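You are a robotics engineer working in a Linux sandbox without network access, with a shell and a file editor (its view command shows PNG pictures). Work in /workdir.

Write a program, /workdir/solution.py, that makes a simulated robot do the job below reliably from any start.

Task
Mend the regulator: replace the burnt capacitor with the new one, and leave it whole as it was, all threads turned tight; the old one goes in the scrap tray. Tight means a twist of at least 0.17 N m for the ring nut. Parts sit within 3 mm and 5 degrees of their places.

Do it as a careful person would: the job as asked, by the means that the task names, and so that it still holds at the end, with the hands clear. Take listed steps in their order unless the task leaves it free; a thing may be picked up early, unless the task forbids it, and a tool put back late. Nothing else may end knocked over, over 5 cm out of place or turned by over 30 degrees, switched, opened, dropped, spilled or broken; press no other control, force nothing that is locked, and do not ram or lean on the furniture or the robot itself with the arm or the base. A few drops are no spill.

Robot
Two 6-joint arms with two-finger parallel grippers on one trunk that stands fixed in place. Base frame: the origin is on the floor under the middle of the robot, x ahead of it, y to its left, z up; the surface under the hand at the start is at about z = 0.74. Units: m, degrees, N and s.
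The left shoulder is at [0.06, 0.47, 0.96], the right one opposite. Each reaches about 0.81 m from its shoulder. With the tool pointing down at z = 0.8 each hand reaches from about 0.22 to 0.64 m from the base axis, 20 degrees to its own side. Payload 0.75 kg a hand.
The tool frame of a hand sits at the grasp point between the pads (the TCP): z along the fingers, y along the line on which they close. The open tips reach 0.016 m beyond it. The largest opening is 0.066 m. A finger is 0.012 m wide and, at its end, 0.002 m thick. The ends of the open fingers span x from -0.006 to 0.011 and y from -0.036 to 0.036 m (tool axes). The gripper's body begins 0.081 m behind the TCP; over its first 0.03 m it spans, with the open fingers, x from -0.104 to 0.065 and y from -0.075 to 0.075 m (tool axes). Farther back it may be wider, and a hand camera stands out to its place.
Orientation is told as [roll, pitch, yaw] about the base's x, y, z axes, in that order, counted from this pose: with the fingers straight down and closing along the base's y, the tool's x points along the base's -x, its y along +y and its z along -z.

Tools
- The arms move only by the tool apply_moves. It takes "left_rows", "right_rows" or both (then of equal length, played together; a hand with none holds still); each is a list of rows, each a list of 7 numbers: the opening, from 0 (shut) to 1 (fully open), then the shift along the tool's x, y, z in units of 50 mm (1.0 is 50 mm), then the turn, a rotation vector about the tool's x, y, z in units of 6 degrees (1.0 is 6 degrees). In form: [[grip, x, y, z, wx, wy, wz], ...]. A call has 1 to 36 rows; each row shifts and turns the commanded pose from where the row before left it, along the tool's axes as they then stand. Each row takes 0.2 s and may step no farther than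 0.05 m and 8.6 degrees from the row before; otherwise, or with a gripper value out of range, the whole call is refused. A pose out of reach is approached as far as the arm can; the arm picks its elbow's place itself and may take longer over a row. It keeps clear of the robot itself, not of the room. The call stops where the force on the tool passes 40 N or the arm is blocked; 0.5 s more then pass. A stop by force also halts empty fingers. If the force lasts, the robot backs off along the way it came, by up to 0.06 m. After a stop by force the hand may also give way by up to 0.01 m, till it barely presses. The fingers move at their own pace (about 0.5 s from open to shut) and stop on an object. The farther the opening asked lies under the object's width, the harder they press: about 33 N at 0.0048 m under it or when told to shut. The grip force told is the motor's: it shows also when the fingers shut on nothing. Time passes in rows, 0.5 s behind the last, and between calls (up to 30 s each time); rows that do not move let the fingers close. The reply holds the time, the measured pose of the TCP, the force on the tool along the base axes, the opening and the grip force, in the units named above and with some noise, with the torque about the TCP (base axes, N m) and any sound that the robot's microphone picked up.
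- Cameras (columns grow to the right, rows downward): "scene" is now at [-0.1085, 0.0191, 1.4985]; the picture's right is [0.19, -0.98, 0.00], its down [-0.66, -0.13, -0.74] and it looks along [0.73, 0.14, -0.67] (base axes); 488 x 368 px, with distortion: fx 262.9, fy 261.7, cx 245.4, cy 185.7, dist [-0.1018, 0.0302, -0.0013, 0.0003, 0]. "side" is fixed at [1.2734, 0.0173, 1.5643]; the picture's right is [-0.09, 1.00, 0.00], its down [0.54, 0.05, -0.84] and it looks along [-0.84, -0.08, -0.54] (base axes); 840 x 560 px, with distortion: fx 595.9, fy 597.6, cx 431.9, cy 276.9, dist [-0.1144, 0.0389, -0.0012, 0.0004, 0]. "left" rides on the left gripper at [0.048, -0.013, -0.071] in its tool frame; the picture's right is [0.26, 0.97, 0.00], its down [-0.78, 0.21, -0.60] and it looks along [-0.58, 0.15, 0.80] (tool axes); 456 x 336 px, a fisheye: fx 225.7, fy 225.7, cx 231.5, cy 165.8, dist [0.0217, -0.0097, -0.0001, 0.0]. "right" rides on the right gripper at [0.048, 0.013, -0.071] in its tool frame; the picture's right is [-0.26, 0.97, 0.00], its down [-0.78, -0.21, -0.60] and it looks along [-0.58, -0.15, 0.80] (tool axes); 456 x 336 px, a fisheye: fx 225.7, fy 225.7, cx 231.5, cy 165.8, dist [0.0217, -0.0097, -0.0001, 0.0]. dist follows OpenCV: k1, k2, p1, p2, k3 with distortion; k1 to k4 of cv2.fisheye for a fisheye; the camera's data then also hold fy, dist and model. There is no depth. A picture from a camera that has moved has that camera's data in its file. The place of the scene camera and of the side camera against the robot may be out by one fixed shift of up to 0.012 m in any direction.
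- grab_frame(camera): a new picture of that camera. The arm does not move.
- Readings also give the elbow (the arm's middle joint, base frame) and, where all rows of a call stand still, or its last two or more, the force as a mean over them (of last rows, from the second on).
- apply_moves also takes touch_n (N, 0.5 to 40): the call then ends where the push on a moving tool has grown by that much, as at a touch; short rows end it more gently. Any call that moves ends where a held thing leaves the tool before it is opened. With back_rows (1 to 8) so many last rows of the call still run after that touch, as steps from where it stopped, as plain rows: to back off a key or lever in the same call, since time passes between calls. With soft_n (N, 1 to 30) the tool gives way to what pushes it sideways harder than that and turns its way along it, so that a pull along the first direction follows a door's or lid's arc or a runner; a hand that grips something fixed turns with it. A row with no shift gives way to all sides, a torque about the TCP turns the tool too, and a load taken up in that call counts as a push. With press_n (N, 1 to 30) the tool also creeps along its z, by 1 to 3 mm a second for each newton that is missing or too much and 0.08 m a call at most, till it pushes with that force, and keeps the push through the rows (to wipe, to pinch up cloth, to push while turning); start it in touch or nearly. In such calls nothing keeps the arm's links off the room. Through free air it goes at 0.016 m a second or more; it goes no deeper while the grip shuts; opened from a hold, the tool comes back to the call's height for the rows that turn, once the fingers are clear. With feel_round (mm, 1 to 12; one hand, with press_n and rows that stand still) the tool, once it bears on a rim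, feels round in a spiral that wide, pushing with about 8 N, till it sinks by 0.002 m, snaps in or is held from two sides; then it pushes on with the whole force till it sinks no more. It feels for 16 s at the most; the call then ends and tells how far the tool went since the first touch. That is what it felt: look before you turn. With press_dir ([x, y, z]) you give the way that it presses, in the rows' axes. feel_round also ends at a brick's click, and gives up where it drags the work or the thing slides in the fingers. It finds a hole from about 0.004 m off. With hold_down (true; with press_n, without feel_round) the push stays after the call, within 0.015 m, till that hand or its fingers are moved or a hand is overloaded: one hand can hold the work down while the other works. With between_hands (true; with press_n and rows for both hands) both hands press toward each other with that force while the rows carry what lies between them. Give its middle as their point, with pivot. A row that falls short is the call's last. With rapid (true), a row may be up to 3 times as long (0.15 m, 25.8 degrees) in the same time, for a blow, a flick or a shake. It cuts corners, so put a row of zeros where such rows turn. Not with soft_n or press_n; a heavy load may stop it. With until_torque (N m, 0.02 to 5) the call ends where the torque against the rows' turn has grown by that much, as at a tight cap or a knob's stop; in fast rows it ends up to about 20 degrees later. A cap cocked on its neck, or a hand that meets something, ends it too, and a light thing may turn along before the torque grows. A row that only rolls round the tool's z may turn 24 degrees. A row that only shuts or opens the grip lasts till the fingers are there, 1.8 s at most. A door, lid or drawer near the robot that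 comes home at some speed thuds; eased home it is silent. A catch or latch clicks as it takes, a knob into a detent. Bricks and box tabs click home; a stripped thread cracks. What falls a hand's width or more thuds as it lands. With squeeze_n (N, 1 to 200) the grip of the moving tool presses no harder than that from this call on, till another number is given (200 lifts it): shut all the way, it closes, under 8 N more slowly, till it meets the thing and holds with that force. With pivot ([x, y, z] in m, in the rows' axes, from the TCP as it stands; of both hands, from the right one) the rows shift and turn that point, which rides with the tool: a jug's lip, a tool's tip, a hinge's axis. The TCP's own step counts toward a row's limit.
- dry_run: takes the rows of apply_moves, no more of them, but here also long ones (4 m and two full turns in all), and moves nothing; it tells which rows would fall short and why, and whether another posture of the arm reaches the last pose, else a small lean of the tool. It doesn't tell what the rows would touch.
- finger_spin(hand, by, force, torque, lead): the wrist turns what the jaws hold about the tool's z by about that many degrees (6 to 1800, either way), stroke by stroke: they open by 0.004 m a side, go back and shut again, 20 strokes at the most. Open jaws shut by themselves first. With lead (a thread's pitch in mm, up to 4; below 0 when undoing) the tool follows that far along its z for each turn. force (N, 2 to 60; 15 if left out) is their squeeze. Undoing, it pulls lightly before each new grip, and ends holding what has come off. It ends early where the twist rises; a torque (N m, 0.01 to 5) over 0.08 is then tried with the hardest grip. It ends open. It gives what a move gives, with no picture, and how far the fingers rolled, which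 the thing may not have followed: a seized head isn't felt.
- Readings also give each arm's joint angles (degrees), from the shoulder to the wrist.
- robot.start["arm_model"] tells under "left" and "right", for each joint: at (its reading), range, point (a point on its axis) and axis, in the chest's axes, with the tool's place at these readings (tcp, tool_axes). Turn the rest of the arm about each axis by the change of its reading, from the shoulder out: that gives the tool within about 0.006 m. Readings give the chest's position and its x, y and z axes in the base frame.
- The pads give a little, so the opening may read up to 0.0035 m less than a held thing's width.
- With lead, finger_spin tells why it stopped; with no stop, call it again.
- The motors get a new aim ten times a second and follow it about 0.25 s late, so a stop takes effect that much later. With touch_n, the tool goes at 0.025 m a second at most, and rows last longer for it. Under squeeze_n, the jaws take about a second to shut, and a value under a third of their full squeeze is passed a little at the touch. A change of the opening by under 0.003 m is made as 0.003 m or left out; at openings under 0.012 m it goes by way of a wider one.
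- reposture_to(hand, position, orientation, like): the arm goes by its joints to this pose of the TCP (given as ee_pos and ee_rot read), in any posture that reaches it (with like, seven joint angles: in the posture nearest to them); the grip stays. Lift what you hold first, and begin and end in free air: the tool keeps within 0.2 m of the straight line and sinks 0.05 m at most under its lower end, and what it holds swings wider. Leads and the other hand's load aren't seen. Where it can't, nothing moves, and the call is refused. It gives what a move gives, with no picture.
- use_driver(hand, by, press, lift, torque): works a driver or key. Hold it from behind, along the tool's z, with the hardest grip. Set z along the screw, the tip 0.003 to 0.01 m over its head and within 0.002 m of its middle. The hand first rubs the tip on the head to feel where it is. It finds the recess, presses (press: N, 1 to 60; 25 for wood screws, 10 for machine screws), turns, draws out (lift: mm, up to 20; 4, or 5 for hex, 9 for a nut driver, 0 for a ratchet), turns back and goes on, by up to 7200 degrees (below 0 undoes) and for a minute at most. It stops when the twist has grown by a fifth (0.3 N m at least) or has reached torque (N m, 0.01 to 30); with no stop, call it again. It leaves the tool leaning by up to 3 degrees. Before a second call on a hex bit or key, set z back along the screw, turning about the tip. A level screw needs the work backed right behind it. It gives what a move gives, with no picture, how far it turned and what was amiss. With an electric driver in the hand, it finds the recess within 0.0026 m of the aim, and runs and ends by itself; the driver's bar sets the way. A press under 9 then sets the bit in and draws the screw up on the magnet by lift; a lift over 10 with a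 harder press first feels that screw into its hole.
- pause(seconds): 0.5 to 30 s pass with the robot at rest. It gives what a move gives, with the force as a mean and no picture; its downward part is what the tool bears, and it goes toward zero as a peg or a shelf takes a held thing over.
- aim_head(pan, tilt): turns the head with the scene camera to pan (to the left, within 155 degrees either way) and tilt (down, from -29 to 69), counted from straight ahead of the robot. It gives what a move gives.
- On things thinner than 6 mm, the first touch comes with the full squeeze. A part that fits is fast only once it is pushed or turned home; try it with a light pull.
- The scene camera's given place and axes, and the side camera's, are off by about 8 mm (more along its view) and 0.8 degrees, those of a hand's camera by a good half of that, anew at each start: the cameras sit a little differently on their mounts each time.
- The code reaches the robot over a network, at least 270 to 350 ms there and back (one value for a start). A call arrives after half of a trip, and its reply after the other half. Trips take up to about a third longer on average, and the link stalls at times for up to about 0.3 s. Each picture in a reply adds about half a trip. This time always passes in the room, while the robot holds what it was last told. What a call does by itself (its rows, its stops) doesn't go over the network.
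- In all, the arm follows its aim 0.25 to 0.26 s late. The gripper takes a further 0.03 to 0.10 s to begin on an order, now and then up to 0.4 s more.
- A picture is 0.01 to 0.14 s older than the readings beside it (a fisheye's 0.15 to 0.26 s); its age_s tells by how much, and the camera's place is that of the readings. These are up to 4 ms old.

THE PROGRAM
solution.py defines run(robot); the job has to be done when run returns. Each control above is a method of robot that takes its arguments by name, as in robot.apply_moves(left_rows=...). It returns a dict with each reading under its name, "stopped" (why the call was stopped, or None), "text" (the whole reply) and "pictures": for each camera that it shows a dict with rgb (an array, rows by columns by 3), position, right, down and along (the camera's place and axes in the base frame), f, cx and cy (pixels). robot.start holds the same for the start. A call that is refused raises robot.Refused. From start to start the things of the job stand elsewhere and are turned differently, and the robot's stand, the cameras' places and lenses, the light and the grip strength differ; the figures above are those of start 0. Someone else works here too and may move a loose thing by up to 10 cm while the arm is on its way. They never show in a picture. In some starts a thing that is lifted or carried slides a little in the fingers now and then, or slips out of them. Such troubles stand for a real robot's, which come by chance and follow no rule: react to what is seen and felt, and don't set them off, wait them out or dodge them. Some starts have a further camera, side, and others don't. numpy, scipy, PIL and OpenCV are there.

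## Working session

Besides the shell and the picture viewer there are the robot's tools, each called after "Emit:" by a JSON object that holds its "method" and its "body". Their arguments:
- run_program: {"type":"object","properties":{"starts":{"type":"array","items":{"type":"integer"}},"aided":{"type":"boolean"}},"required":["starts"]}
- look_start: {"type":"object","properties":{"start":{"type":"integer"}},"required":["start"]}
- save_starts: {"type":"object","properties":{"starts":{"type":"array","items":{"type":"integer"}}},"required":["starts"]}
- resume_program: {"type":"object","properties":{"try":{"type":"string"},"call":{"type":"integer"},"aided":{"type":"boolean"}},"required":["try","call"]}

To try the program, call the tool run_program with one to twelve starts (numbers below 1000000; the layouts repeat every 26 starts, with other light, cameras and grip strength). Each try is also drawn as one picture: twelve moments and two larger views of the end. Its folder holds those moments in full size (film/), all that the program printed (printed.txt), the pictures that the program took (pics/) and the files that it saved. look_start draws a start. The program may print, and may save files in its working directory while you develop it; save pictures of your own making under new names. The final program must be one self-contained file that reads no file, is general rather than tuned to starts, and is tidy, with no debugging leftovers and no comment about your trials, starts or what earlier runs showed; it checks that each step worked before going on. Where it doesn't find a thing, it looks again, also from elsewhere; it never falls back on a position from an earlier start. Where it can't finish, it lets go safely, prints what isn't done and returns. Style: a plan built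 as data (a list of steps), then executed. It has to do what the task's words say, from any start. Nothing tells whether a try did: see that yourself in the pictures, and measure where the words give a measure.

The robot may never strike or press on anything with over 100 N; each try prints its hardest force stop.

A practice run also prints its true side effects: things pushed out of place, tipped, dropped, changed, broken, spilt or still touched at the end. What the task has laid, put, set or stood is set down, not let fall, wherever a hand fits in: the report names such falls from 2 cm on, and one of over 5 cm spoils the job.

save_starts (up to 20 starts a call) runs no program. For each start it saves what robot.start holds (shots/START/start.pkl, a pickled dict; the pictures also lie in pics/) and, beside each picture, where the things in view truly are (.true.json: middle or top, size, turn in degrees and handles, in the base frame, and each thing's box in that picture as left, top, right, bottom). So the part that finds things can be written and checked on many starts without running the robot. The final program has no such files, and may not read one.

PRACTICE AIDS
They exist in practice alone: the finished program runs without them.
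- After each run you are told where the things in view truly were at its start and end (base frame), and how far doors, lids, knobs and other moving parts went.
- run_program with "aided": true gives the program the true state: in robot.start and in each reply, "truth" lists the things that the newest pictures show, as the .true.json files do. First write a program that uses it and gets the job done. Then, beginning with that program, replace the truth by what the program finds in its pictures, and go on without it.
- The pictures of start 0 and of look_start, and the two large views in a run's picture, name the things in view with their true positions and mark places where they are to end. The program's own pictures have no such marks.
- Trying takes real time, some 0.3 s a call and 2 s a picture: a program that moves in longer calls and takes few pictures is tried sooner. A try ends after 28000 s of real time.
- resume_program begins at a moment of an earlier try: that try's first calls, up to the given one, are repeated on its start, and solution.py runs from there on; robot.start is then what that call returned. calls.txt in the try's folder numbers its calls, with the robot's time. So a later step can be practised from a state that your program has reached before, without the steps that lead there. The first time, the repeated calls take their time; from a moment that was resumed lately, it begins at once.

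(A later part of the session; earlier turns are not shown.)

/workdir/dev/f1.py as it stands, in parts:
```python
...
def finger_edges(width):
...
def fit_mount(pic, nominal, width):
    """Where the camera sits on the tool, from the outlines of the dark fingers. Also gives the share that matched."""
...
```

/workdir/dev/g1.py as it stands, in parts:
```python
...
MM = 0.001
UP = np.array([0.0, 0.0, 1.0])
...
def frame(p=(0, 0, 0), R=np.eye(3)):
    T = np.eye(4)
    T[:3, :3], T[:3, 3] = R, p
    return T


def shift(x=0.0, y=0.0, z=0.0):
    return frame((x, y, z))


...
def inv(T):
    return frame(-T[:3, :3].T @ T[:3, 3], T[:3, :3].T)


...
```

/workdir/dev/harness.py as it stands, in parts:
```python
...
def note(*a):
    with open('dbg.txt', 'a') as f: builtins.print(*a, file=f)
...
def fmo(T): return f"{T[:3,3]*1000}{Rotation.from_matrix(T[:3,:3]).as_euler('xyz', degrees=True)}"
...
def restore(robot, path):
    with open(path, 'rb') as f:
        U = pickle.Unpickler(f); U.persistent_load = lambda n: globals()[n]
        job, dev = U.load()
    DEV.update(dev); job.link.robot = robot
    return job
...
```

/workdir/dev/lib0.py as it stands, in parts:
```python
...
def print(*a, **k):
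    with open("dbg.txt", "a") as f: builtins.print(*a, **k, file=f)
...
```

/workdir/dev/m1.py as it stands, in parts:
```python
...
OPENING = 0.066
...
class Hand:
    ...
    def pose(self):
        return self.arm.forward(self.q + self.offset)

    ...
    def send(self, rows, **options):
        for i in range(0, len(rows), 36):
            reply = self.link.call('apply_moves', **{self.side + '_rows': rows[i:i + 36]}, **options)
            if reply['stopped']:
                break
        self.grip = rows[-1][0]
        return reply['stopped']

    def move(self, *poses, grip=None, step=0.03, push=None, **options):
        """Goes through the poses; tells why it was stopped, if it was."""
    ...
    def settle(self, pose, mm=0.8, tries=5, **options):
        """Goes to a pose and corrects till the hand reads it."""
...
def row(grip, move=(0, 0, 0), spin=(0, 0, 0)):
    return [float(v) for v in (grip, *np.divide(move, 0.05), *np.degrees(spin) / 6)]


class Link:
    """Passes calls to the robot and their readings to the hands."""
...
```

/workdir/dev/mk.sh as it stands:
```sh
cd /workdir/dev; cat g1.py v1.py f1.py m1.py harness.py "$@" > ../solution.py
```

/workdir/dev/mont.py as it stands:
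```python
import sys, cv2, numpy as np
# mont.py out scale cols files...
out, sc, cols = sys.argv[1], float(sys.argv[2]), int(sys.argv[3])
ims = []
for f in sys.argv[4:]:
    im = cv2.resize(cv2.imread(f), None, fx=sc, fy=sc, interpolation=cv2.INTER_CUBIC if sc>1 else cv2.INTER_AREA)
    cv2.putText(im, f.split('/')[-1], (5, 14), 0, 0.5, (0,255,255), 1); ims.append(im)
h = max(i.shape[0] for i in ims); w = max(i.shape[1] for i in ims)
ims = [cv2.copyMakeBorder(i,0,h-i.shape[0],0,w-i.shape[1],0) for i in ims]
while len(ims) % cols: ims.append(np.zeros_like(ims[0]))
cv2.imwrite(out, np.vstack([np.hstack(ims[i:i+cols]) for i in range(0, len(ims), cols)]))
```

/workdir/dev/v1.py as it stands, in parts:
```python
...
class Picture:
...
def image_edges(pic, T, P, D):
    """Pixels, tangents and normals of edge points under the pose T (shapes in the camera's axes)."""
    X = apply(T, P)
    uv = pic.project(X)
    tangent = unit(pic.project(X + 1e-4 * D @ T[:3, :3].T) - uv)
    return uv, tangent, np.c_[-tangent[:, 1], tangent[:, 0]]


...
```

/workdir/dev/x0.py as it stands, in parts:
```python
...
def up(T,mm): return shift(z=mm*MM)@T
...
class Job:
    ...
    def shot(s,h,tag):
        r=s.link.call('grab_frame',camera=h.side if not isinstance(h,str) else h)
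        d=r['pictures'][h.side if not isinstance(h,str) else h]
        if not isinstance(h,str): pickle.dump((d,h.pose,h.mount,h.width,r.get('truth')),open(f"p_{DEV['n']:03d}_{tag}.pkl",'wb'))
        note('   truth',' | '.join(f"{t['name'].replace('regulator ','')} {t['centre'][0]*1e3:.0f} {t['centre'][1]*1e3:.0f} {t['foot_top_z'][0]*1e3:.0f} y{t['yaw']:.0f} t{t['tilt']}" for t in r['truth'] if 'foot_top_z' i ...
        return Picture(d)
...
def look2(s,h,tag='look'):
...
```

```bash
cd /workdir/runs/017_start0; sed 's/speed knob[^|]*|//; s/ring nut[^|]*|//; s/cover[^|]*|//; s/burnt[^|]*|//; s/| leaflet.*//; s/press_n.*\] *\[/[/' dbg.txt | grep -E -v "grab_f|g3[0-9] *$|g[02].? *$" | cut -c1-330 ;  python3 ../../dev/mont.py ../../v/a.png 1.0 3 $(ls pics/*left.png | tail -9 | head -6)
```

```text
[-4.8  0.  28.3][-180.  -35. -180.]
   truth  new capacitor 308 4 765 y-85 t1 |    base 308 -17 740 y-85 t0
   look left true-read [-3.   4.1 -5.   1.1 -0.9 -0.3] scores [5. 5. 3.] [307.3   2.7 760.6][  0.4  -0.2 -85.1]
   truth  new capacitor 309 5 765 y-85 t1 |    base 308 -17 740 y-85 t0
== checkpoint 251 held
== offset 2 1
   at [-21.5   1.5  15.6][0.2 0.3 0. ]
#257 apply_ t=441.7 R3 [309.5  -4.9 770.8][  0.9  37.3 -83.3] F[6.8 9.4 6.8] T[21 30 24] w34.7 g33 ['the right tool went since the first touch: [0.0009, 0.0013, -0.0016]']
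   at [-24.8   2.2   5.4][0.7 2.3 1.7]
   truth  new capacitor 309 6 749 y-84 t3 |    base 311 -15 740 y-84 t0
   truth  new capacitor 309 4 769 y-84 t3 |    base 310 -16 740 y-84 t0
   truth  new capacitor 309 4 769 y-84 t3 |    base 310 -16 740 y-84 t0
   held [-4.2 -0.3 27.3][-179.5   34.7 -179.7] 0.52 51 [0.8 1.  1.1 1.7 1.8 0.7]
   look right true-read [ 0.1 -0.4  1.2  0.2  3.  -1.5] scores [7. 5.] cap in B [-20.7   0.8  26.9][1.7 2.3 0.6]
== offset -1 -2
   at [-22.9  -1.6  15.3][0.2 0.1 0.1]
#267 apply_ t=473.0 R3 [308.4  -6.3 771.3][  0.8  37.8 -81.5] F[ 2.1  9.  11.5] T[20 46 18] w34.7 g33 ['the right tool went since the first touch: [-0.0002, -0.001, -0.0002]']
   at [-23.1  -1.1   6. ][0.7 2.8 2.2]
   truth  new capacitor 307 6 749 y-82 t3 |    base 310 -15 740 y-83 t0
   truth  new capacitor 316 -1 768 y-82 t3 |    base 310 -15 740 y-82 t0
   truth  new capacitor 316 -1 768 y-82 t3 |    base 310 -15 740 y-82 t0
   held [-4.6 -0.8 27.9][179.9  35.1 179.8] 0.45 51 [0.8 1.  1.  1.7 1.7 0.8]
   look right true-read [ 0.2 -0.4  0.9  0.1  2.9 -1.4] scores [6. 5.] cap in B [-13.5   7.1  25.3][2.1 2.  1.3]
== offset 0 0
   at [-22.7   0.2  14.2][ 0.  0. -0.]
#276 apply_ t=503.1 R3 [311.6  -4.  770.8][  1.1  37.1 -80.9] F[2.9 6.4 8.4] T[18 30 22] w34.7 g33 ['the right tool went since the first touch: [0.0015, 0.001, -0.0013]']
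   at [-24.    2.8   5.3][0.9 2.1 1. ]
   truth  new capacitor 310 8 749 y-82 t3 |    base 313 -13 740 y-82 t0
   truth  new capacitor 321 1 768 y-82 t3 |    base 314 -13 740 y-82 t0
   truth  new capacitor 321 1 768 y-82 t3 |    base 314 -13 740 y-82 t0
   held [-5.  -1.4 28.5][-179.6   35.2  179.6] 0.52 51 [0.8 1.  1.1 1.7 1.8 0.9]
   look right true-read [ 0.4 -0.6  0.7  0.   2.9 -1.4] scores [6. 5.] cap in B [-13.3   8.   24.1][2.5 1.4 0.3]
== offset -2 2
   at [-24.6   2.   13.8][ 0.2 -0.   0.2]
#284 apply_ t=518.6 R3 [313.7  -2.7 771. ][  0.6  36.7 -81.6] F[-1.1 -1.7  3.5] T[-13 -13   2] w34.7 g33 press_n=12 feel_round=4 press_dir=[-0.6 -0.   0.8] STOP stopped in row 3 (right hand): it sank and bears again, or is held from two sides; the commanded pos ['the right tool went since the first touch: [-0.0003, -0.0023, -0.0
   at [-23.3   1.6   5.5][0.5 1.7 0. ]
   truth  new capacitor 312 10 749 y-82 t4 |    base 315 -11 740 y-82 t0
   truth  new capacitor 314 11 774 y-82 t4 |    base 315 -11 740 y-82 t0
   truth  new capacitor 314 11 774 y-82 t4 |    base 315 -11 740 y-82 t0
   held [-4.6  1.2 27.6][179.4  34.7 179.8] 0.38 50 [0.9 1.  1.3 1.7 1.7 1. ]
   look right true-read [ 0.4 -0.6  0.7 -0.4  3.1 -1.6] scores [6. 5.] cap in B [-22.7   2.9  30.8][0.3 1.6 0.3]
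```

View /workdir/v/a.png

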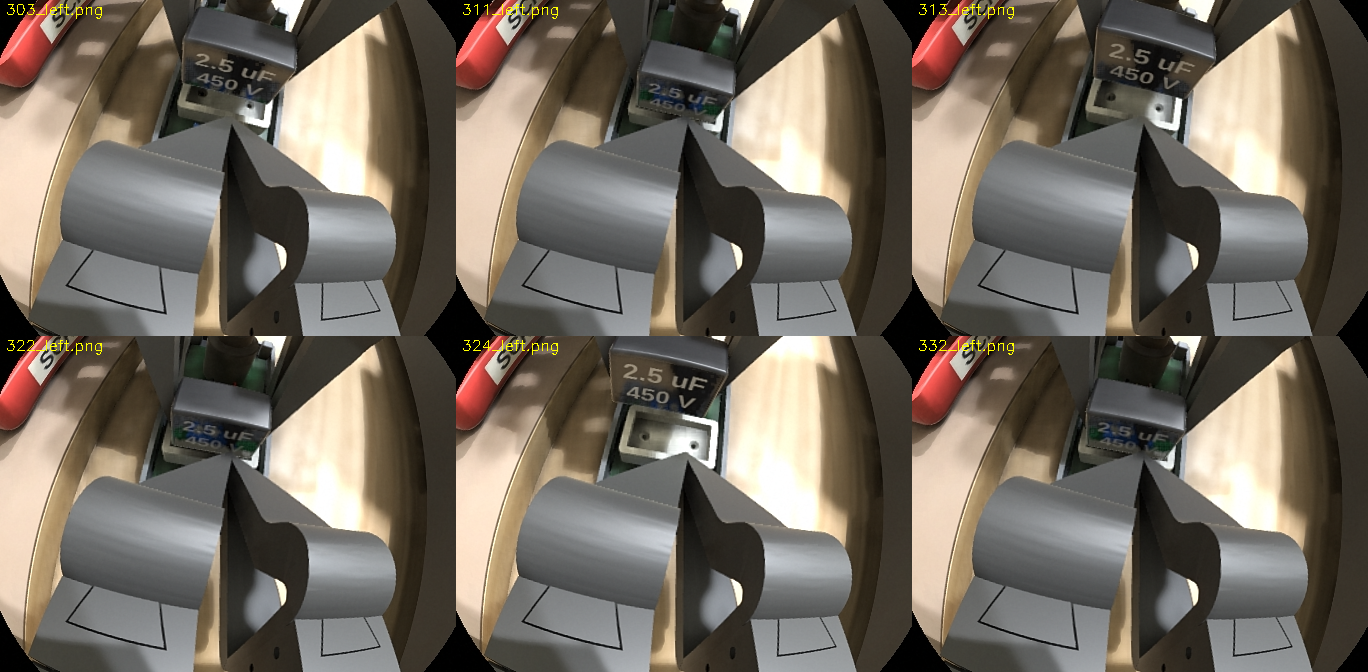

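```bash
cd /workdir/dev; cat > x1.py <<'E'
def run(robot):
    j=restore(robot,'/workdir/runs/017_start0/ck_251_held.pkl'); L,R=j.L,j.R
    j.grasp=j.grasp@shift(z=0.003); g=j.grasp
    seat=lambda x=0,y=0,z=0: j.B@shift((-22+x)*MM,y*MM,(6+z)*MM)@inv(j.grasp)
    for x,y in ((2,1),(0,0)):
        note('== offset',x,y)
        R.settle(seat(x,y,9),0.8); note('   at',fmo(inv(j.B)@R.pose@j.grasp)); Rot=R.pose[:3,:3]
        if x: R.send([row(0)]*3,press_n=8,feel_round=4,press_dir=list(R.pose[:3,:3].T@-UP)); note('   at',fmo(inv(j.B)@R.pose@j.grasp)); j.shot(L,'in')
        for f in (3,8,13,18,23,28):
            R.move(frame((R.pose@g)[:3,3],Rot@g[:3,:3])@inv(g),push=np.array([0,0,-f])); note('   at',f,R.force,fmo(inv(j.B)@R.pose@j.grasp)); j.shot(L,'in')
        R.move(up(R.pose,20),step=0.002); j.shot(L,'out'); look2(j,R); j.grasp=g
E
sh mk.sh x0.py x1.py; cat > f.sh <<'E'
sed 's/speed knob[^|]*|//; s/ring nut[^|]*|//; s/cover[^|]*|//; s/burnt[^|]*|//; s/| leaflet.*//; s/press_dir=[^]]*\]//; s/; the commanded[^[]*//' $1 | grep -E -v "grab_f|g[0-9][0-9]? *$" | cut -c1-300
E
```

```text
(no output)
```

Emit:
{"method": "resume_program", "body": {"try": "017_start0", "call": 251, "aided": true}}

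```text
start 0: the program ran to its end; ended at 498 s after 41 calls; force stops 2, the hardest at 46 N; side effects: regulator base was pushed out of place; regulator base is still touched; new capacitor is still touched; picture: runs/018_start0/film.png
truly, at the start (base frame, m): regulator cover middle [0.442, 0.215, 0.79], turned -90.0 degrees; new capacitor middle [0.427, 0.075, 0.781], turned -90.0 degrees; ring nut middle [0.442, 0.185, 0.81], turned -90.0 degrees; speed knob middle [0.442, 0.185, 0.825], turned -90.0 degrees; scrap tray top [0.442, -0.02, 0.768], turned -90.0 degrees; scrap tray middle [0.442, -0.02, 0.776], turned -90.0 degrees; regulator base middle [0.442, 0.215, 0.795], turned -90.0 degrees; brown job board middle [0.527, 0.215, 0.755], turned -90.0 degrees
truly, at the end (base frame, m): regulator cover middle [0.362, -0.258, 0.755], turned -90.0 degrees; new capacitor middle [0.304, 0.0, 0.79], turned -84.0 degrees; ring nut middle [0.277, -0.225, 0.744], turned -103.0 degrees; speed knob middle [0.277, -0.174, 0.748], turned -91.0 degrees; burnt capacitor middle [0.441, -0.028, 0.777], turned -85.0 degrees; scrap tray top [0.442, -0.02, 0.768], turned -90.0 degrees; regulator base middle [0.306, -0.021, 0.771], turned -84.0 degrees; scrap tray middle [0.442, -0.02, 0.776], turned -90.0 degrees; brown job board middle [0.527, 0.215, 0.755], turned -90.0 degrees
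```

```bash
cd /workdir/runs/018_start0; sh ../../dev/f.sh dbg.txt
```

```text
== offset 2 1
   at [-20.2   1.4  14.3][0.3 0.2 0. ]
#256 apply_ t=439.9 R3 [308.3  -7.9 770.8][  0.9  37.5 -83.8] F[ 6.9 12.8  1.9] T[26 16 17] w34.7 g33 press_n=8 feel_round=4   ['the right tool went since the first touch: [0.0001, -0.0007, -0.0009]']
   at [-21.9   0.9   8.5][0.7 2.5 1.2]
   truth  new capacitor 307 4 749 y-85 t4 |    base 309 -17 740 y-85 t0
   at 3 [-2.3 -0.8  9.9] [-20.8   0.4   8.3][0.8 0.2 0.6]
   truth  new capacitor 307 4 749 y-85 t2 |    base 309 -17 740 y-85 t0
   at 8 [-2.6 -3.5 18.7] [-20.6   0.6   7.7][ 0.3 -0.3  0.5]
   truth  new capacitor 307 4 749 y-85 t1 |    base 309 -17 740 y-85 t0
   at 13 [ 0.7  2.3 19.7] [-20.5   0.2   8.1][ 0.6  0.5 -0. ]
   truth  new capacitor 307 4 749 y-86 t2 |    base 308 -18 740 y-85 t0
   at 18 [ 6.1 10.9 23.9] [-20.   -0.    7.7][0.3 0.2 0.1]
   truth  new capacitor 307 3 749 y-86 t2 |    base 308 -18 740 y-85 t0
   at 23 [-2.9 -2.7 36.3] [-19.5  -0.1   7.5][ 0.2 -0.1  0.1]
   truth  new capacitor 307 3 749 y-86 t1 |    base 308 -19 740 y-85 t0
#268 apply_ t=459.5 R11 [307.6  -9.  771.2][  0.6  35.4 -84.8] F[ 0.1 -0.7  2.7] T[-7 -9 11] w34.7 g33  STOP stopped in row 10 (right hand): the force on the tool passed its limit at 46 N (the readings are fro ['stops so far: 1, the hardest at 46 N', 'stopped in row 10 (right hand): the force on the
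   at 28 [ 0.1 -0.7  2.7] [-20.    0.2   8.4][0.5 0.4 0.4]
   truth  new capacitor 307 3 749 y-85 t2 |    base 308 -18 740 y-85 t0
#270 apply_ t=463.6 R14 [309.6  -8.2 795.8][  1.4  35.7 -84.6] F[ 6.2  8.7 -9.3] T[  8 -21 -25] w34.7 g33   ['stops so far: 1, the hardest at 46 N']
   truth  new capacitor 309 4 774 y-85 t3 |    base 308 -18 740 y-85 t0
   truth  new capacitor 309 4 774 y-85 t3 |    base 308 -18 740 y-85 t0
   held [-2.2  0.5 24.2][ 180.    34.5 -179.3] 0.41 50 [0.9 1.  1.  1.7 1.8 0.9]
   look right true-read [ 0.3  0.   0.7 -0.3  3.2 -1.6] scores [6. 5.] cap in B [-21.8   3.3  35. ][ 0.6  1.1 -0.5]
== offset 0 0
#273 apply_ t=466.3 R4 [306.9  -9.7 776.6][ -0.6  34.8 -85.7] F[-5.6 -5.1  4.5] T[ -7 -26  -8] w34.7 g34   ['stops so far: 1, the hardest at 46 N']
#274 apply_ t=467.9 R4 [307.1  -7.5 778.5][  0.1  35.2 -85.2] F[ 2.4  4.1 -6.6] T[-8 20 27] w34.7 g33   ['stops so far: 1, the hardest at 46 N']
#275 apply_ t=469.6 R4 [307.9  -7.3 779.6][ -0.   35.1 -85.7] F[ 5.   4.2 -6.8] T[ 3 25 10] w34.7 g33   ['stops so far: 1, the hardest at 46 N']
#276 apply_ t=471.2 R4 [306.4  -8.8 777.8][ -0.1  34.6 -85.6] F[ 0.5 -0.3  2.1] T[-4 29 12] w34.7 g33   ['stops so far: 1, the hardest at 46 N']
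#277 apply_ t=472.8 R4 [306.7  -8.3 777.2][  0.   35.  -85.4] F[-2.8 -3.9  4.7] T[ -7 -28  -6] w34.7 g33   ['stops so far: 1, the hardest at 46 N']
   at [-22.   -0.8  14.2][ 0.  -0.   0.1]
#278 apply_ t=474.9 R6 [305.7 -10.6 772.5][ -0.3  34.8 -85.5] F[2.4 2.2 4.5] T[-3 19 26] w34.7 g33   ['stops so far: 1, the hardest at 46 N']
   at 3 [2.4 2.2 4.5] [-19.8  -2.1   9.5][-0.2 -0.2  0.1]
   truth  new capacitor 305 2 751 y-85 t1 |    base 308 -18 740 y-85 t0
#280 apply_ t=478.2 R10 [306.4 -10.  771.3][ -0.6  35.  -86.2] F[-2.4 -4.3 17. ] T[ 9 -9 -7] w34.7 g33   ['stops so far: 1, the hardest at 46 N']
   at 8 [-2.4 -4.3 17. ] [-20.4  -1.3   8.4][-0.5 -0.  -0.4]
   truth  new capacitor 306 2 749 y-86 t2 |    base 308 -19 740 y-86 t0
#282 apply_ t=481.3 R9 [306.2 -10.1 771.3][ -0.3  35.2 -86. ] F[ 3.6  4.3 18.6] T[16 51 31] w34.7 g33   ['stops so far: 1, the hardest at 46 N']
   at 13 [ 3.6  4.3 18.6] [-20.3  -1.5   8.4][-0.3  0.2 -0.3]
   truth  new capacitor 306 2 749 y-86 t2 |    base 308 -19 740 y-86 t0
#284 apply_ t=484.6 R10 [306.6  -9.1 770.9][ -0.2  35.  -86. ] F[ 6.5  7.  27. ] T[22 77 48] w35.0 g33   ['stops so far: 1, the hardest at 46 N']
   at 18 [ 6.5  7.  27. ] [-21.3  -0.9   8. ][-0.2  0.  -0.4]
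   truth  new capacitor 306 3 749 y-86 t2 |    base 308 -19 740 y-86 t0
#286 apply_ t=488.2 R11 [306.9  -9.2 770.7][ -0.6  34.9 -85.8] F[ 3.3  4.7 31.1] T[24 33  4] w35.0 g33   ['stops so far: 1, the hardest at 46 N']
   at 23 [ 3.3  4.7 31.1] [-21.1  -0.9   7.7][-0.5 -0.1  0. ]
   truth  new capacitor 306 3 749 y-86 t2 |    base 308 -18 740 y-86 t0
#288 apply_ t=492.8 R19 [304.5 -12.5 771.9][  0.9  34.8 -83.5] F[1.9 0.  2.2] T[-6 17 28] w34.7 g33  STOP stopped in row 17 (right hand): the force on the tool passed its limit at 40 N (the readings are fro ['stops so far: 2, the hardest at 46 N', 'stopped in row 17 (right hand): the force on the to
   at 28 [1.9 0.  2.2] [-17.9  -3.3   8.9][ 0.8 -0.2  1.4]
   truth  new capacitor 303 0 750 y-84 t2 |    base 306 -21 740 y-84 t0
#290 apply_ t=497.0 R14 [305.5 -12.6 796. ][  1.3  34.6 -83.7] F[ 5.1  8.3 -8.9] T[  8 -25 -24] w34.7 g32   ['stops so far: 2, the hardest at 46 N']
   truth  new capacitor 304 0 774 y-84 t2 |    base 306 -21 740 y-84 t0
   truth  new capacitor 304 0 774 y-84 t2 |    base 306 -21 740 y-84 t0
   held [-1.8  0.9 23.5][179.   34.7 179.7] 0.62 51 [0.8 0.9 0.6 1.7 1.7 0.8]
   look right true-read [ 0.3  0.   0.6 -0.4  3.1 -1.6] scores [7. 5.] cap in B [-20.7   1.3  35.8][ 0.2 -0.1  0.2]
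```

```bash
cd /workdir/dev; cat > t14.py <<'E'
for f in ('g1','v1','f1','m1','harness','x0'): exec(open(f+'.py').read())
np.set_printoptions(precision=2)
for s in range(0,26,2):
  st=pickle.load(open(f'../shots/{s}/start.pkl','rb')); o=[]
  for h in Link(type('R',(),{'start':st})).hands:
    pic=Picture(st['pictures'][h.side]); m,sc=fit_mount(pic,inv(h.read)@pic.told,OPENING)
    P,D=finger_edges(OPENING); uv,t,n=image_edges(pic,inv(m),P,D); x=np.arange(-7,7.01,.25)
    l=uv[:,None]-x[None,:,None]*n[:,None]; v=map_coordinates(pic.rgb[...,1].astype(float),[l[...,1],l[...,0]],order=3,mode='nearest')
    ok=(v[:,-4:].std(1)<4)&(v[:,-1]>2.2*v[:,8])&(v[:,-1]<245)&(v[:,:14].std(1)<5)
    if ok.sum()<4: continue
    v=v[ok]; r=[]
    for f in (lambda v:np.log(v+20),lambda v:v,lambda v:(v/255)**2.2):
        p=f(np.maximum(v,0)); p=(p-p[:,:6].mean(1)[:,None])/(p[:,-6:].mean(1)-p[:,:6].mean(1))[:,None]; p=p.mean(0)
        q=np.interp([.1,.5,.9],np.maximum.accumulate(p),x); r.append(f'[{q[1]:5.2f} {q[1]-q[0]:.2f} {q[2]-q[1]:.2f}]')
    o.append(f'{h.side[0]} n{ok.sum():2d} '+' '.join(r))
  print(s,' | '.join(o))
E
python3 t14.py
```

```text
0 l n55 [-0.11 0.53 0.66] [ 0.03 0.61 0.60] [ 0.19 0.63 0.49] | r n70 [-0.38 1.17 1.38] [-0.07 1.26 1.27] [ 0.31 1.25 1.05]
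2 l n68 [-0.22 0.76 0.88] [-0.04 0.83 0.77] [ 0.15 0.80 0.58] | r n62 [-0.23 0.89 1.08] [ 0.01 0.96 0.99] [ 0.31 0.95 0.84]
4 l n76 [-0.25 0.92 1.11] [-0.03 0.98 0.98] [ 0.24 0.96 0.77] | r n66 [-0.14 0.58 0.71] [ 0.03 0.66 0.63] [ 0.21 0.65 0.49]
6 l n77 [-0.21 0.83 1.02] [ 0.01 0.91 0.94] [ 0.29 0.90 0.80] | r n67 [-0.30 1.10 1.46] [ 0.03 1.21 1.36] [ 0.44 1.19 1.18]
8 l n70 [-0.13 0.73 0.93] [ 0.05 0.79 0.87] [ 0.29 0.80 0.74] | r n72 [-0.14 0.56 0.72] [ 0.02 0.64 0.65] [ 0.21 0.65 0.51]
10 l n59 [-0.18 0.81 0.95] [ 0.03 0.90 0.88] [ 0.29 0.90 0.71] | r n69 [-0.11 0.63 0.77] [ 0.04 0.69 0.67] [ 0.22 0.67 0.51]
12 l n68 [-0.24 0.99 1.26] [ 0.03 1.09 1.20] [ 0.38 1.09 1.08] | r n63 [-0.25 0.87 1.09] [ 0.00 0.95 0.99] [ 0.31 0.94 0.84]
14 l n69 [-0.13 0.72 0.87] [ 0.04 0.77 0.81] [ 0.26 0.77 0.66] | r n73 [-0.17 0.63 0.75] [ 0.01 0.70 0.67] [ 0.23 0.70 0.52]
16 l n63 [-0.10 0.54 0.68] [ 0.03 0.61 0.61] [ 0.20 0.63 0.48] | r n75 [-0.22 0.86 1.03] [ 0.01 0.94 0.93] [ 0.29 0.93 0.75]
18 l n66 [-0.19 0.76 0.83] [ 0.00 0.82 0.74] [ 0.24 0.80 0.61] | r n61 [-0.15 0.55 0.65] [ 0.00 0.63 0.59] [ 0.19 0.63 0.47]
20 l n67 [-0.31 1.16 1.39] [-0.01 1.24 1.29] [ 0.39 1.21 1.09] | r n69 [-0.19 0.80 1.04] [ 0.01 0.87 0.97] [ 0.28 0.87 0.86]
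22 l n76 [-0.30 1.21 1.45] [-0.02 1.31 1.33] [ 0.35 1.29 1.08] | r n69 [-0.21 0.86 1.04] [ 0.02 0.93 0.96] [ 0.30 0.92 0.81]
24 l n78 [-0.15 0.80 0.99] [ 0.05 0.87 0.90] [ 0.30 0.84 0.72] | r n65 [-0.24 0.88 0.99] [-0.02 0.94 0.92] [ 0.25 0.93 0.76]
```

```bash
cd /workdir; ls; ls dev; wc -l dev/*.py; cat dev/g1.py dev/v1.py
```

```text
dev
pics
runs
shots
solution.py
start0
v
bundle.py
cams014.pkl
dbg.py
e1.py
e2.py
e3.py
e4.py
e5.py
e6.py
f.sh
f1.py
fing.pkl
fing.py
g1.py
harness.py
kin0.py
lib0.py
lib1.py
m1.py
mk.sh
mont.py
t1.py
t10.py
t11.py
t12.py
t13.py
t14.py
t2.py
t3.py
t4.py
t5.py
t6.py
t7.py
t8.py
t9.py
trk0.py
v1.py
vis0.py
x0.py
x1.py
   40 dev/bundle.py
   19 dev/dbg.py
   20 dev/e1.py
   18 dev/e2.py
   19 dev/e3.py
   12 dev/e4.py
   19 dev/e5.py
   13 dev/e6.py
   61 dev/f1.py
   71 dev/fing.py
   84 dev/g1.py
   54 dev/harness.py
   29 dev/kin0.py
   44 dev/lib0.py
   38 dev/lib1.py
  158 dev/m1.py
   11 dev/mont.py
    7 dev/t1.py
   16 dev/t10.py
   30 dev/t11.py
   11 dev/t12.py
   11 dev/t13.py
   16 dev/t14.py
   13 dev/t2.py
   11 dev/t3.py
    9 dev/t4.py
   26 dev/t5.py
   10 dev/t6.py
   27 dev/t7.py
   23 dev/t8.py
   14 dev/t9.py
   60 dev/trk0.py
  234 dev/v1.py
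   39 dev/vis0.py
   66 dev/x0.py
   11 dev/x1.py
 1344 total
import numpy as np
import cv2
from scipy.ndimage import map_coordinates
from scipy.spatial.transform import Rotation

MM = 0.001
UP = np.array([0.0, 0.0, 1.0])


# ---------------------------------------------------------------- poses (4 x 4 matrices)

def frame(p=(0, 0, 0), R=np.eye(3)):
    T = np.eye(4)
    T[:3, :3], T[:3, 3] = R, p
    return T


def shift(x=0.0, y=0.0, z=0.0):
    return frame((x, y, z))


def turn(axis, degrees):
    return frame(R=Rotation.from_euler(axis, degrees, degrees=True).as_matrix())


def inv(T):
    return frame(-T[:3, :3].T @ T[:3, 3], T[:3, :3].T)


def apply(T, points):
    return np.asarray(points) @ T[:3, :3].T + T[:3, 3]


def unit(v):
    return v / (np.linalg.norm(v, axis=-1, keepdims=True) + 1e-12)


def rotvec(R):
    return Rotation.from_matrix(R).as_rotvec()


def nudged(T, d):
    """T shifted by d[:3] and turned by d[3:] about its own origin, both in the outer axes."""
    return frame(T[:3, 3] + d[:3], Rotation.from_rotvec(d[3:]).as_matrix() @ T[:3, :3])


def between(A, B):
    """The nudge that takes A to B."""
    return np.r_[B[:3, 3] - A[:3, 3], rotvec(B[:3, :3] @ A[:3, :3].T)]


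def gap(A, B):
    """Distance (m) and angle (degrees) between two poses."""
    d = between(A, B)
    return np.linalg.norm(d[:3]), np.degrees(np.linalg.norm(d[3:]))


def yaw_of(T):
    return np.degrees(np.arctan2(T[1, 0] - T[0, 1], T[0, 0] + T[1, 1]))


def tilt_of(T):
    return np.degrees(np.arccos(np.clip(T[2, 2], -1, 1)))


def standing(x, y, z, yaw):
    return shift(x, y, z) @ turn('z', yaw)


def wrap(degrees, period=360.0):
    return (degrees + period / 2) % period - period / 2


def nearest_rotation(M):
    u, _, vt = np.linalg.svd(np.asarray(M, float))
    return u @ vt


def spread(mm, degrees):
    """Standard deviations of a pose, as a nudge."""
    return np.r_[np.broadcast_to(mm, 3) * MM, np.radians(np.broadcast_to(degrees, 3))]


DOWN = frame(R=np.diag([-1.0, 1.0, -1.0]))


# ---------------------------------------------------------------- pictures

def features(rgb):
    """Log brightness and two log colour ratios; shadows hardly change the ratios."""
    v = np.log(np.asarray(rgb, np.float32) + 20.0)
    return np.stack([v.mean(-1), 4 * (v[..., 0] - v[..., 1]), 3 * (v[..., 1] - v[..., 2])], -1)


COLOURS = {
    'unknown': (128, 128, 128), 'table': (200, 170, 128), 'board': (150, 126, 110), 'cream': (215, 213, 185),
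    'slate': (80, 84, 92), 'black': (42, 42, 44), 'brass': (175, 135, 55), 'red': (200, 52, 52),
    'green': (58, 118, 78), 'white': (225, 223, 210), 'blue': (45, 85, 160), 'steel': (150, 150, 150),
    'board edge': (110, 88, 62), 'brown': (125, 82, 58),
}
MATERIALS = list(COLOURS)
SHADES = features(np.array(list(COLOURS.values())))


class Picture:
    def __init__(self, data):
        self.data = data
        self.rgb = np.asarray(data['rgb'])
        self.size = self.rgb.shape[:2]
        self.feat = features(cv2.GaussianBlur(self.rgb.astype(np.float32), (0, 0), 0.7))
        self.told = frame(data['position'], nearest_rotation(np.array([data[k] for k in ('right', 'down', 'along')]).T))
        self.blocked = np.zeros(self.size, bool)
        if data['model'] == 'fisheye':
            v, u = np.indices(self.size)
            self.blocked = np.hypot(u - data['cx'], v - data['cy']) > 1.04 * data['f']

    def project(self, X):
        """Pixels of points that are given in the camera's axes."""
        d, k = self.data, self.data['dist']
        if d['model'] == 'fisheye':
            r = np.hypot(X[..., 0], X[..., 1]) + 1e-12
            th = np.arctan2(r, X[..., 2])
            t2 = np.minimum(th * th, 3.0)
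            s = th * (1 + t2 * (k[0] + t2 * (k[1] + t2 * (k[2] + t2 * k[3])))) / r
            a, b = X[..., 0] * s, X[..., 1] * s
        else:
            z = np.maximum(X[..., 2], 1e-3)
            x, y = X[..., 0] / z, X[..., 1] / z
            r2 = np.minimum(x * x + y * y, 4.0)
            s = 1 + r2 * (k[0] + r2 * (k[1] + r2 * k[4]))
            a = x * s + 2 * k[2] * x * y + k[3] * (r2 + 2 * x * x)
            b = y * s + k[2] * (r2 + 2 * y * y) + 2 * k[3] * x * y
        return np.stack([d['f'] * a + d['cx'], d['fy'] * b + d['cy']], -1)

    def open_at(self, uv):
        """Which pixels lie inside the picture and clear of the fingers."""
        u, v = np.round(uv[..., 0]).astype(int), np.round(uv[..., 1]).astype(int)
        inside = (u > 2) & (u < self.size[1] - 3) & (v > 2) & (v < self.size[0] - 3)
        return inside & ~self.blocked[np.where(inside, v, 0), np.where(inside, u, 0)]

    def sample(self, uv):
        flat = uv.reshape(-1, uv.shape[-2], 2).astype(np.float32)
        return cv2.remap(self.feat, flat, None, cv2.INTER_LINEAR, borderMode=cv2.BORDER_REPLICATE).reshape(*uv.shape[:-1], 3)


# ---------------------------------------------------------------- shapes

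class Box:
    def __init__(self, x, y, z, material, step=3.0, sides=None):
        self.lo, self.hi = np.array([x, y, z], float).T * MM
        self.materials = np.array([MATERIALS.index(m) for m in (sides or material, sides or material, material)])
        points, along = [np.zeros((0, 3))], [np.zeros((0, 3))]
        for a in range(3 if step else 0):
            n = max(1, int((self.hi[a] - self.lo[a]) / (step * MM)))
            for i in (self.lo, self.hi):
                for j in (self.lo, self.hi):
                    p = np.empty((n, 3))
                    p[:, a] = self.lo[a] + (np.arange(n) + 0.5) / n * (self.hi[a] - self.lo[a])
                    p[:, (a + 1) % 3], p[:, (a + 2) % 3] = i[(a + 1) % 3], j[(a + 2) % 3]
                    points.append(p)
                    along.append(np.tile(np.eye(3)[a], (n, 1)))
        self.points, self.along = np.vstack(points), np.vstack(along)

    def edges(self, eye):
        return self.points, self.along

    def hit(self, eye, rays):
        rays = np.where(abs(rays) < 1e-9, 1e-9, rays)
        a, b = (self.lo - eye) / rays, (self.hi - eye) / rays
        near = np.minimum(a, b)
        t = near.max(1)
        return np.where((t < np.maximum(a, b).min(1)) & (t > 0), t, np.inf), near.argmax(1)


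class Drum:
    """An upright cylinder."""

    def __init__(self, x, radius, z, material, step=2.0):
        self.centre, self.radius, self.z = np.array([x, 0.0]) * MM, radius * MM, np.array(z, float) * MM
        self.materials, self.step = np.full(3, MATERIALS.index(material)), step

    def edges(self, eye):
        if not self.step:
            return np.zeros((0, 3)), np.zeros((0, 3))
        n = max(8, int(2 * np.pi * self.radius / (self.step * MM)))
        m = max(1, int((self.z[1] - self.z[0]) / (self.step * MM)))
        ring = np.arange(n) * 2 * np.pi / n
        d = eye[:2] - self.centre
        side = np.arctan2(d[1], d[0]) + np.array([-1, 1]) * np.arccos(min(1.0, self.radius / (np.hypot(*d) + 1e-9)))
        a = np.r_[ring, ring, np.repeat(side, m)]
        z = np.r_[np.repeat(self.z, n), np.tile(self.z[0] + (np.arange(m) + 0.5) / m * (self.z[1] - self.z[0]), 2)]
        along = np.c_[-np.sin(a), np.cos(a), 0 * a]
        along[2 * n:] = UP
        return np.c_[self.centre + self.radius * np.c_[np.cos(a), np.sin(a)], z], along

    def hit(self, eye, rays):
        o = eye[:2] - self.centre
        a, b = (rays[:, :2] ** 2).sum(1) + 1e-12, rays[:, :2] @ o
        disc = b * b - a * (o @ o - self.radius ** 2)
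        root = np.sqrt(np.maximum(disc, 0))
        caps = (self.z - eye[2]) / np.where(abs(rays[:, 2:]) < 1e-9, 1e-9, rays[:, 2:])
        wall = (-b - root) / a
        t = np.maximum(wall, caps.min(1))
        inside = (disc > 0) & (t < np.minimum((-b + root) / a, caps.max(1))) & (t > 0)
        return np.where(inside, t, np.inf), np.where(wall == t, 0, 2)


def cast(scene, eye, rays):
    """Range, material and a face number of what each ray meets first. A scene is a list of (shapes, pose)."""
    depth, material, face = np.full(len(rays), np.inf), np.zeros(len(rays), int), np.zeros(len(rays), int)
    for shapes, pose in scene:
        o, r = apply(inv(pose), eye), rays @ pose[:3, :3]
        for shape in shapes:
            t, f = shape.hit(o, r)
            nearer = t < depth
            depth[nearer], material[nearer], face[nearer] = t[nearer], shape.materials[f[nearer]], f[nearer]
    return depth, material, face


def outline(pic, camera, shapes, pose, scene):
    """The edge points of some shapes that the camera should see, in the shapes' axes, with the way that
    they run and the change of colour across them (zero where it isn't known)."""
    eye = camera[:3, 3]
    parts = [s.edges(apply(inv(pose), eye)) for s in shapes]
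    P, D = np.vstack([p for p, _ in parts]), np.vstack([d for _, d in parts])
    keep = pic.open_at(pic.project(apply(inv(camera) @ pose, P)))
    P, D = P[keep], D[keep]
    rays = apply(pose, P) - eye
    dist = np.linalg.norm(rays, axis=1)
    rays = unit(rays)
    across = np.cross(rays, D @ pose[:3, :3].T)
    n, wide = len(P), 1.2 / pic.data['f'] * unit(across)
    depth, material, face = (v.reshape(3, n) for v in cast(scene, eye, np.vstack([rays + wide, rays - wide, rays])))
    step = (material[0] != material[1]) | (face[0] != face[1]) | (abs(np.minimum(depth[0], 9) - np.minimum(depth[1], 9)) > 0.03 * dist)
    keep = (depth[2] > dist - 0.7 * MM) & step & (np.linalg.norm(across, axis=1) > 0.15) & (depth[:2].min(0) > 0.9 * dist)
    change = (SHADES[material[0]] - SHADES[material[1]]) * (material[:2] > 0).all(0)[:, None]
    return P[keep], D[keep], change[keep]


def image_edges(pic, T, P, D):
    """Pixels, tangents and normals of edge points under the pose T (shapes in the camera's axes)."""
    X = apply(T, P)
    uv = pic.project(X)
    tangent = unit(pic.project(X + 1e-4 * D @ T[:3, :3].T) - uv)
    return uv, tangent, np.c_[-tangent[:, 1], tangent[:, 0]]


def likeness(step, change):
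    """How much a measured colour step looks like the edge that is expected: 0 to 1."""
    size = np.linalg.norm(change, axis=-1)
    along = (step * unit(change)).sum(-1)
    cosine = along / (np.linalg.norm(step, axis=-1) + 1e-6)
    known = np.tanh(np.maximum(along, 0) / (0.1 + 0.25 * size)) * np.clip(cosine / 0.6, 0, 1)
    return np.where(size > 0, known, 0.5 * np.tanh(abs(step[..., 0]) / 0.12))


def edge_profiles(pic, uv, tangent, normal, change, reach):
    """Likeness and strength of the colour step along each point's normal, every half pixel within reach."""
    s = np.arange(-2 * reach - 4, 2 * reach + 5) / 2
    line = uv[:, None] + s[None, :, None] * normal[:, None]
    colour = sum(pic.sample(line + k * tangent[:, None]) for k in (-1.3, 0, 1.3)) / 3
    step = colour[:, 6:] - colour[:, :-6]
    fine = (colour[:, 4:-2] - colour[:, 2:-4]) * [1, 0.5, 0.5]
    strength = np.linalg.norm(fine, axis=-1)
    return s[3:-3], likeness(step, change[:, None]) * pic.open_at(line[:, 3:-3]), strength


def match_edges(pic, uv, tangent, normal, change, reach):
    """For each point, the best edge nearby: its place in the picture and its likeness."""
    s, like, strength = edge_profiles(pic, uv, tangent, normal, change, reach)
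    mid = strength[:, 1:-1]
    peak = (mid >= strength[:, 2:]) & (mid > strength[:, :-2])
    score = like[:, 1:-1] * peak * np.sqrt(mid / (mid.max(1, keepdims=True) + 1e-6))
    i, rows = (score * np.exp(-0.5 * (s[1:-1] / reach) ** 2)).argmax(1) + 1, np.arange(len(uv))
    a, b, c = strength[rows, i - 1], strength[rows, i], strength[rows, i + 1]
    offset = s[i] + 0.5 * np.clip(0.5 * (a - c) / np.minimum(a - 2 * b + c, -1e-9), -1, 1)
    return uv + offset[:, None] * normal, like[rows, i] * peak[rows, i - 1]


class Fit:
    """One rigid thing in a fit: its shapes, its pose, and where it is believed to be, with what spread."""

    def __init__(self, shapes, pose, sigma):
        self.shapes, self.pose, self.prior, self.sigma = shapes, pose, pose, sigma
        self.score, self.count, self.error = 0.0, 0, sigma


def refine(pic, tool, mount, things, backdrop, reaches):
    """Moves the tool (a Fit that carries the camera at mount) and the things till their edges lie on the picture's."""
    fits = [tool] + things
    for reach in reaches:
        scene = [(t.shapes, t.pose) for t in things] + backdrop
        found = []
        for t in things:
            P, D, change = outline(pic, tool.pose @ mount, t.shapes, t.pose, scene)
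            t.count, t.score = len(P), 0.0
            if len(P):
                uv, tangent, normal = image_edges(pic, inv(tool.pose @ mount) @ t.pose, P, D)
                found.append((t, P, normal, np.where(change.any(1), 1.0, 0.5), *match_edges(pic, uv, tangent, normal, change, reach)))
        for _ in range(3):
            weight = np.concatenate([f.sigma for f in fits]) ** -2.0
            A, b = np.diag(weight), weight * np.concatenate([between(f.pose, f.prior) for f in fits])
            view = inv(tool.pose @ mount)
            for t, P, normal, best, target, like in found:
                W = apply(t.pose, P)
                uv = pic.project(apply(view, W))
                miss = ((target - uv) * normal).sum(1)
                g = np.stack([((pic.project(apply(view, W + 1e-5 * e)) - uv) * normal).sum(1) / 1e-5 for e in np.eye(3)], 1)
                J, k = np.zeros((len(P), len(b))), 6 * fits.index(t)
                J[:, :6] = -np.c_[g, np.cross(W - tool.pose[:3, 3], g)]
                J[:, k:k + 6] = np.c_[g, np.cross(W - t.pose[:3, 3], g)]
                w = like ** 2 / (1 + (miss / (0.3 * reach)) ** 2) / (0.5 * reach) ** 2
                A += J.T @ (J * w[:, None])
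                b += J.T @ (w * miss)
                t.score = float((like * np.exp(-0.5 * (miss / 0.9) ** 2)).sum() / best.sum())
            cov = np.linalg.inv(A)
            for f, d, e in zip(fits, (cov @ b).reshape(-1, 6), np.sqrt(np.diag(cov)).reshape(-1, 6)):
                f.pose, f.error = nudged(f.pose, d), e
```

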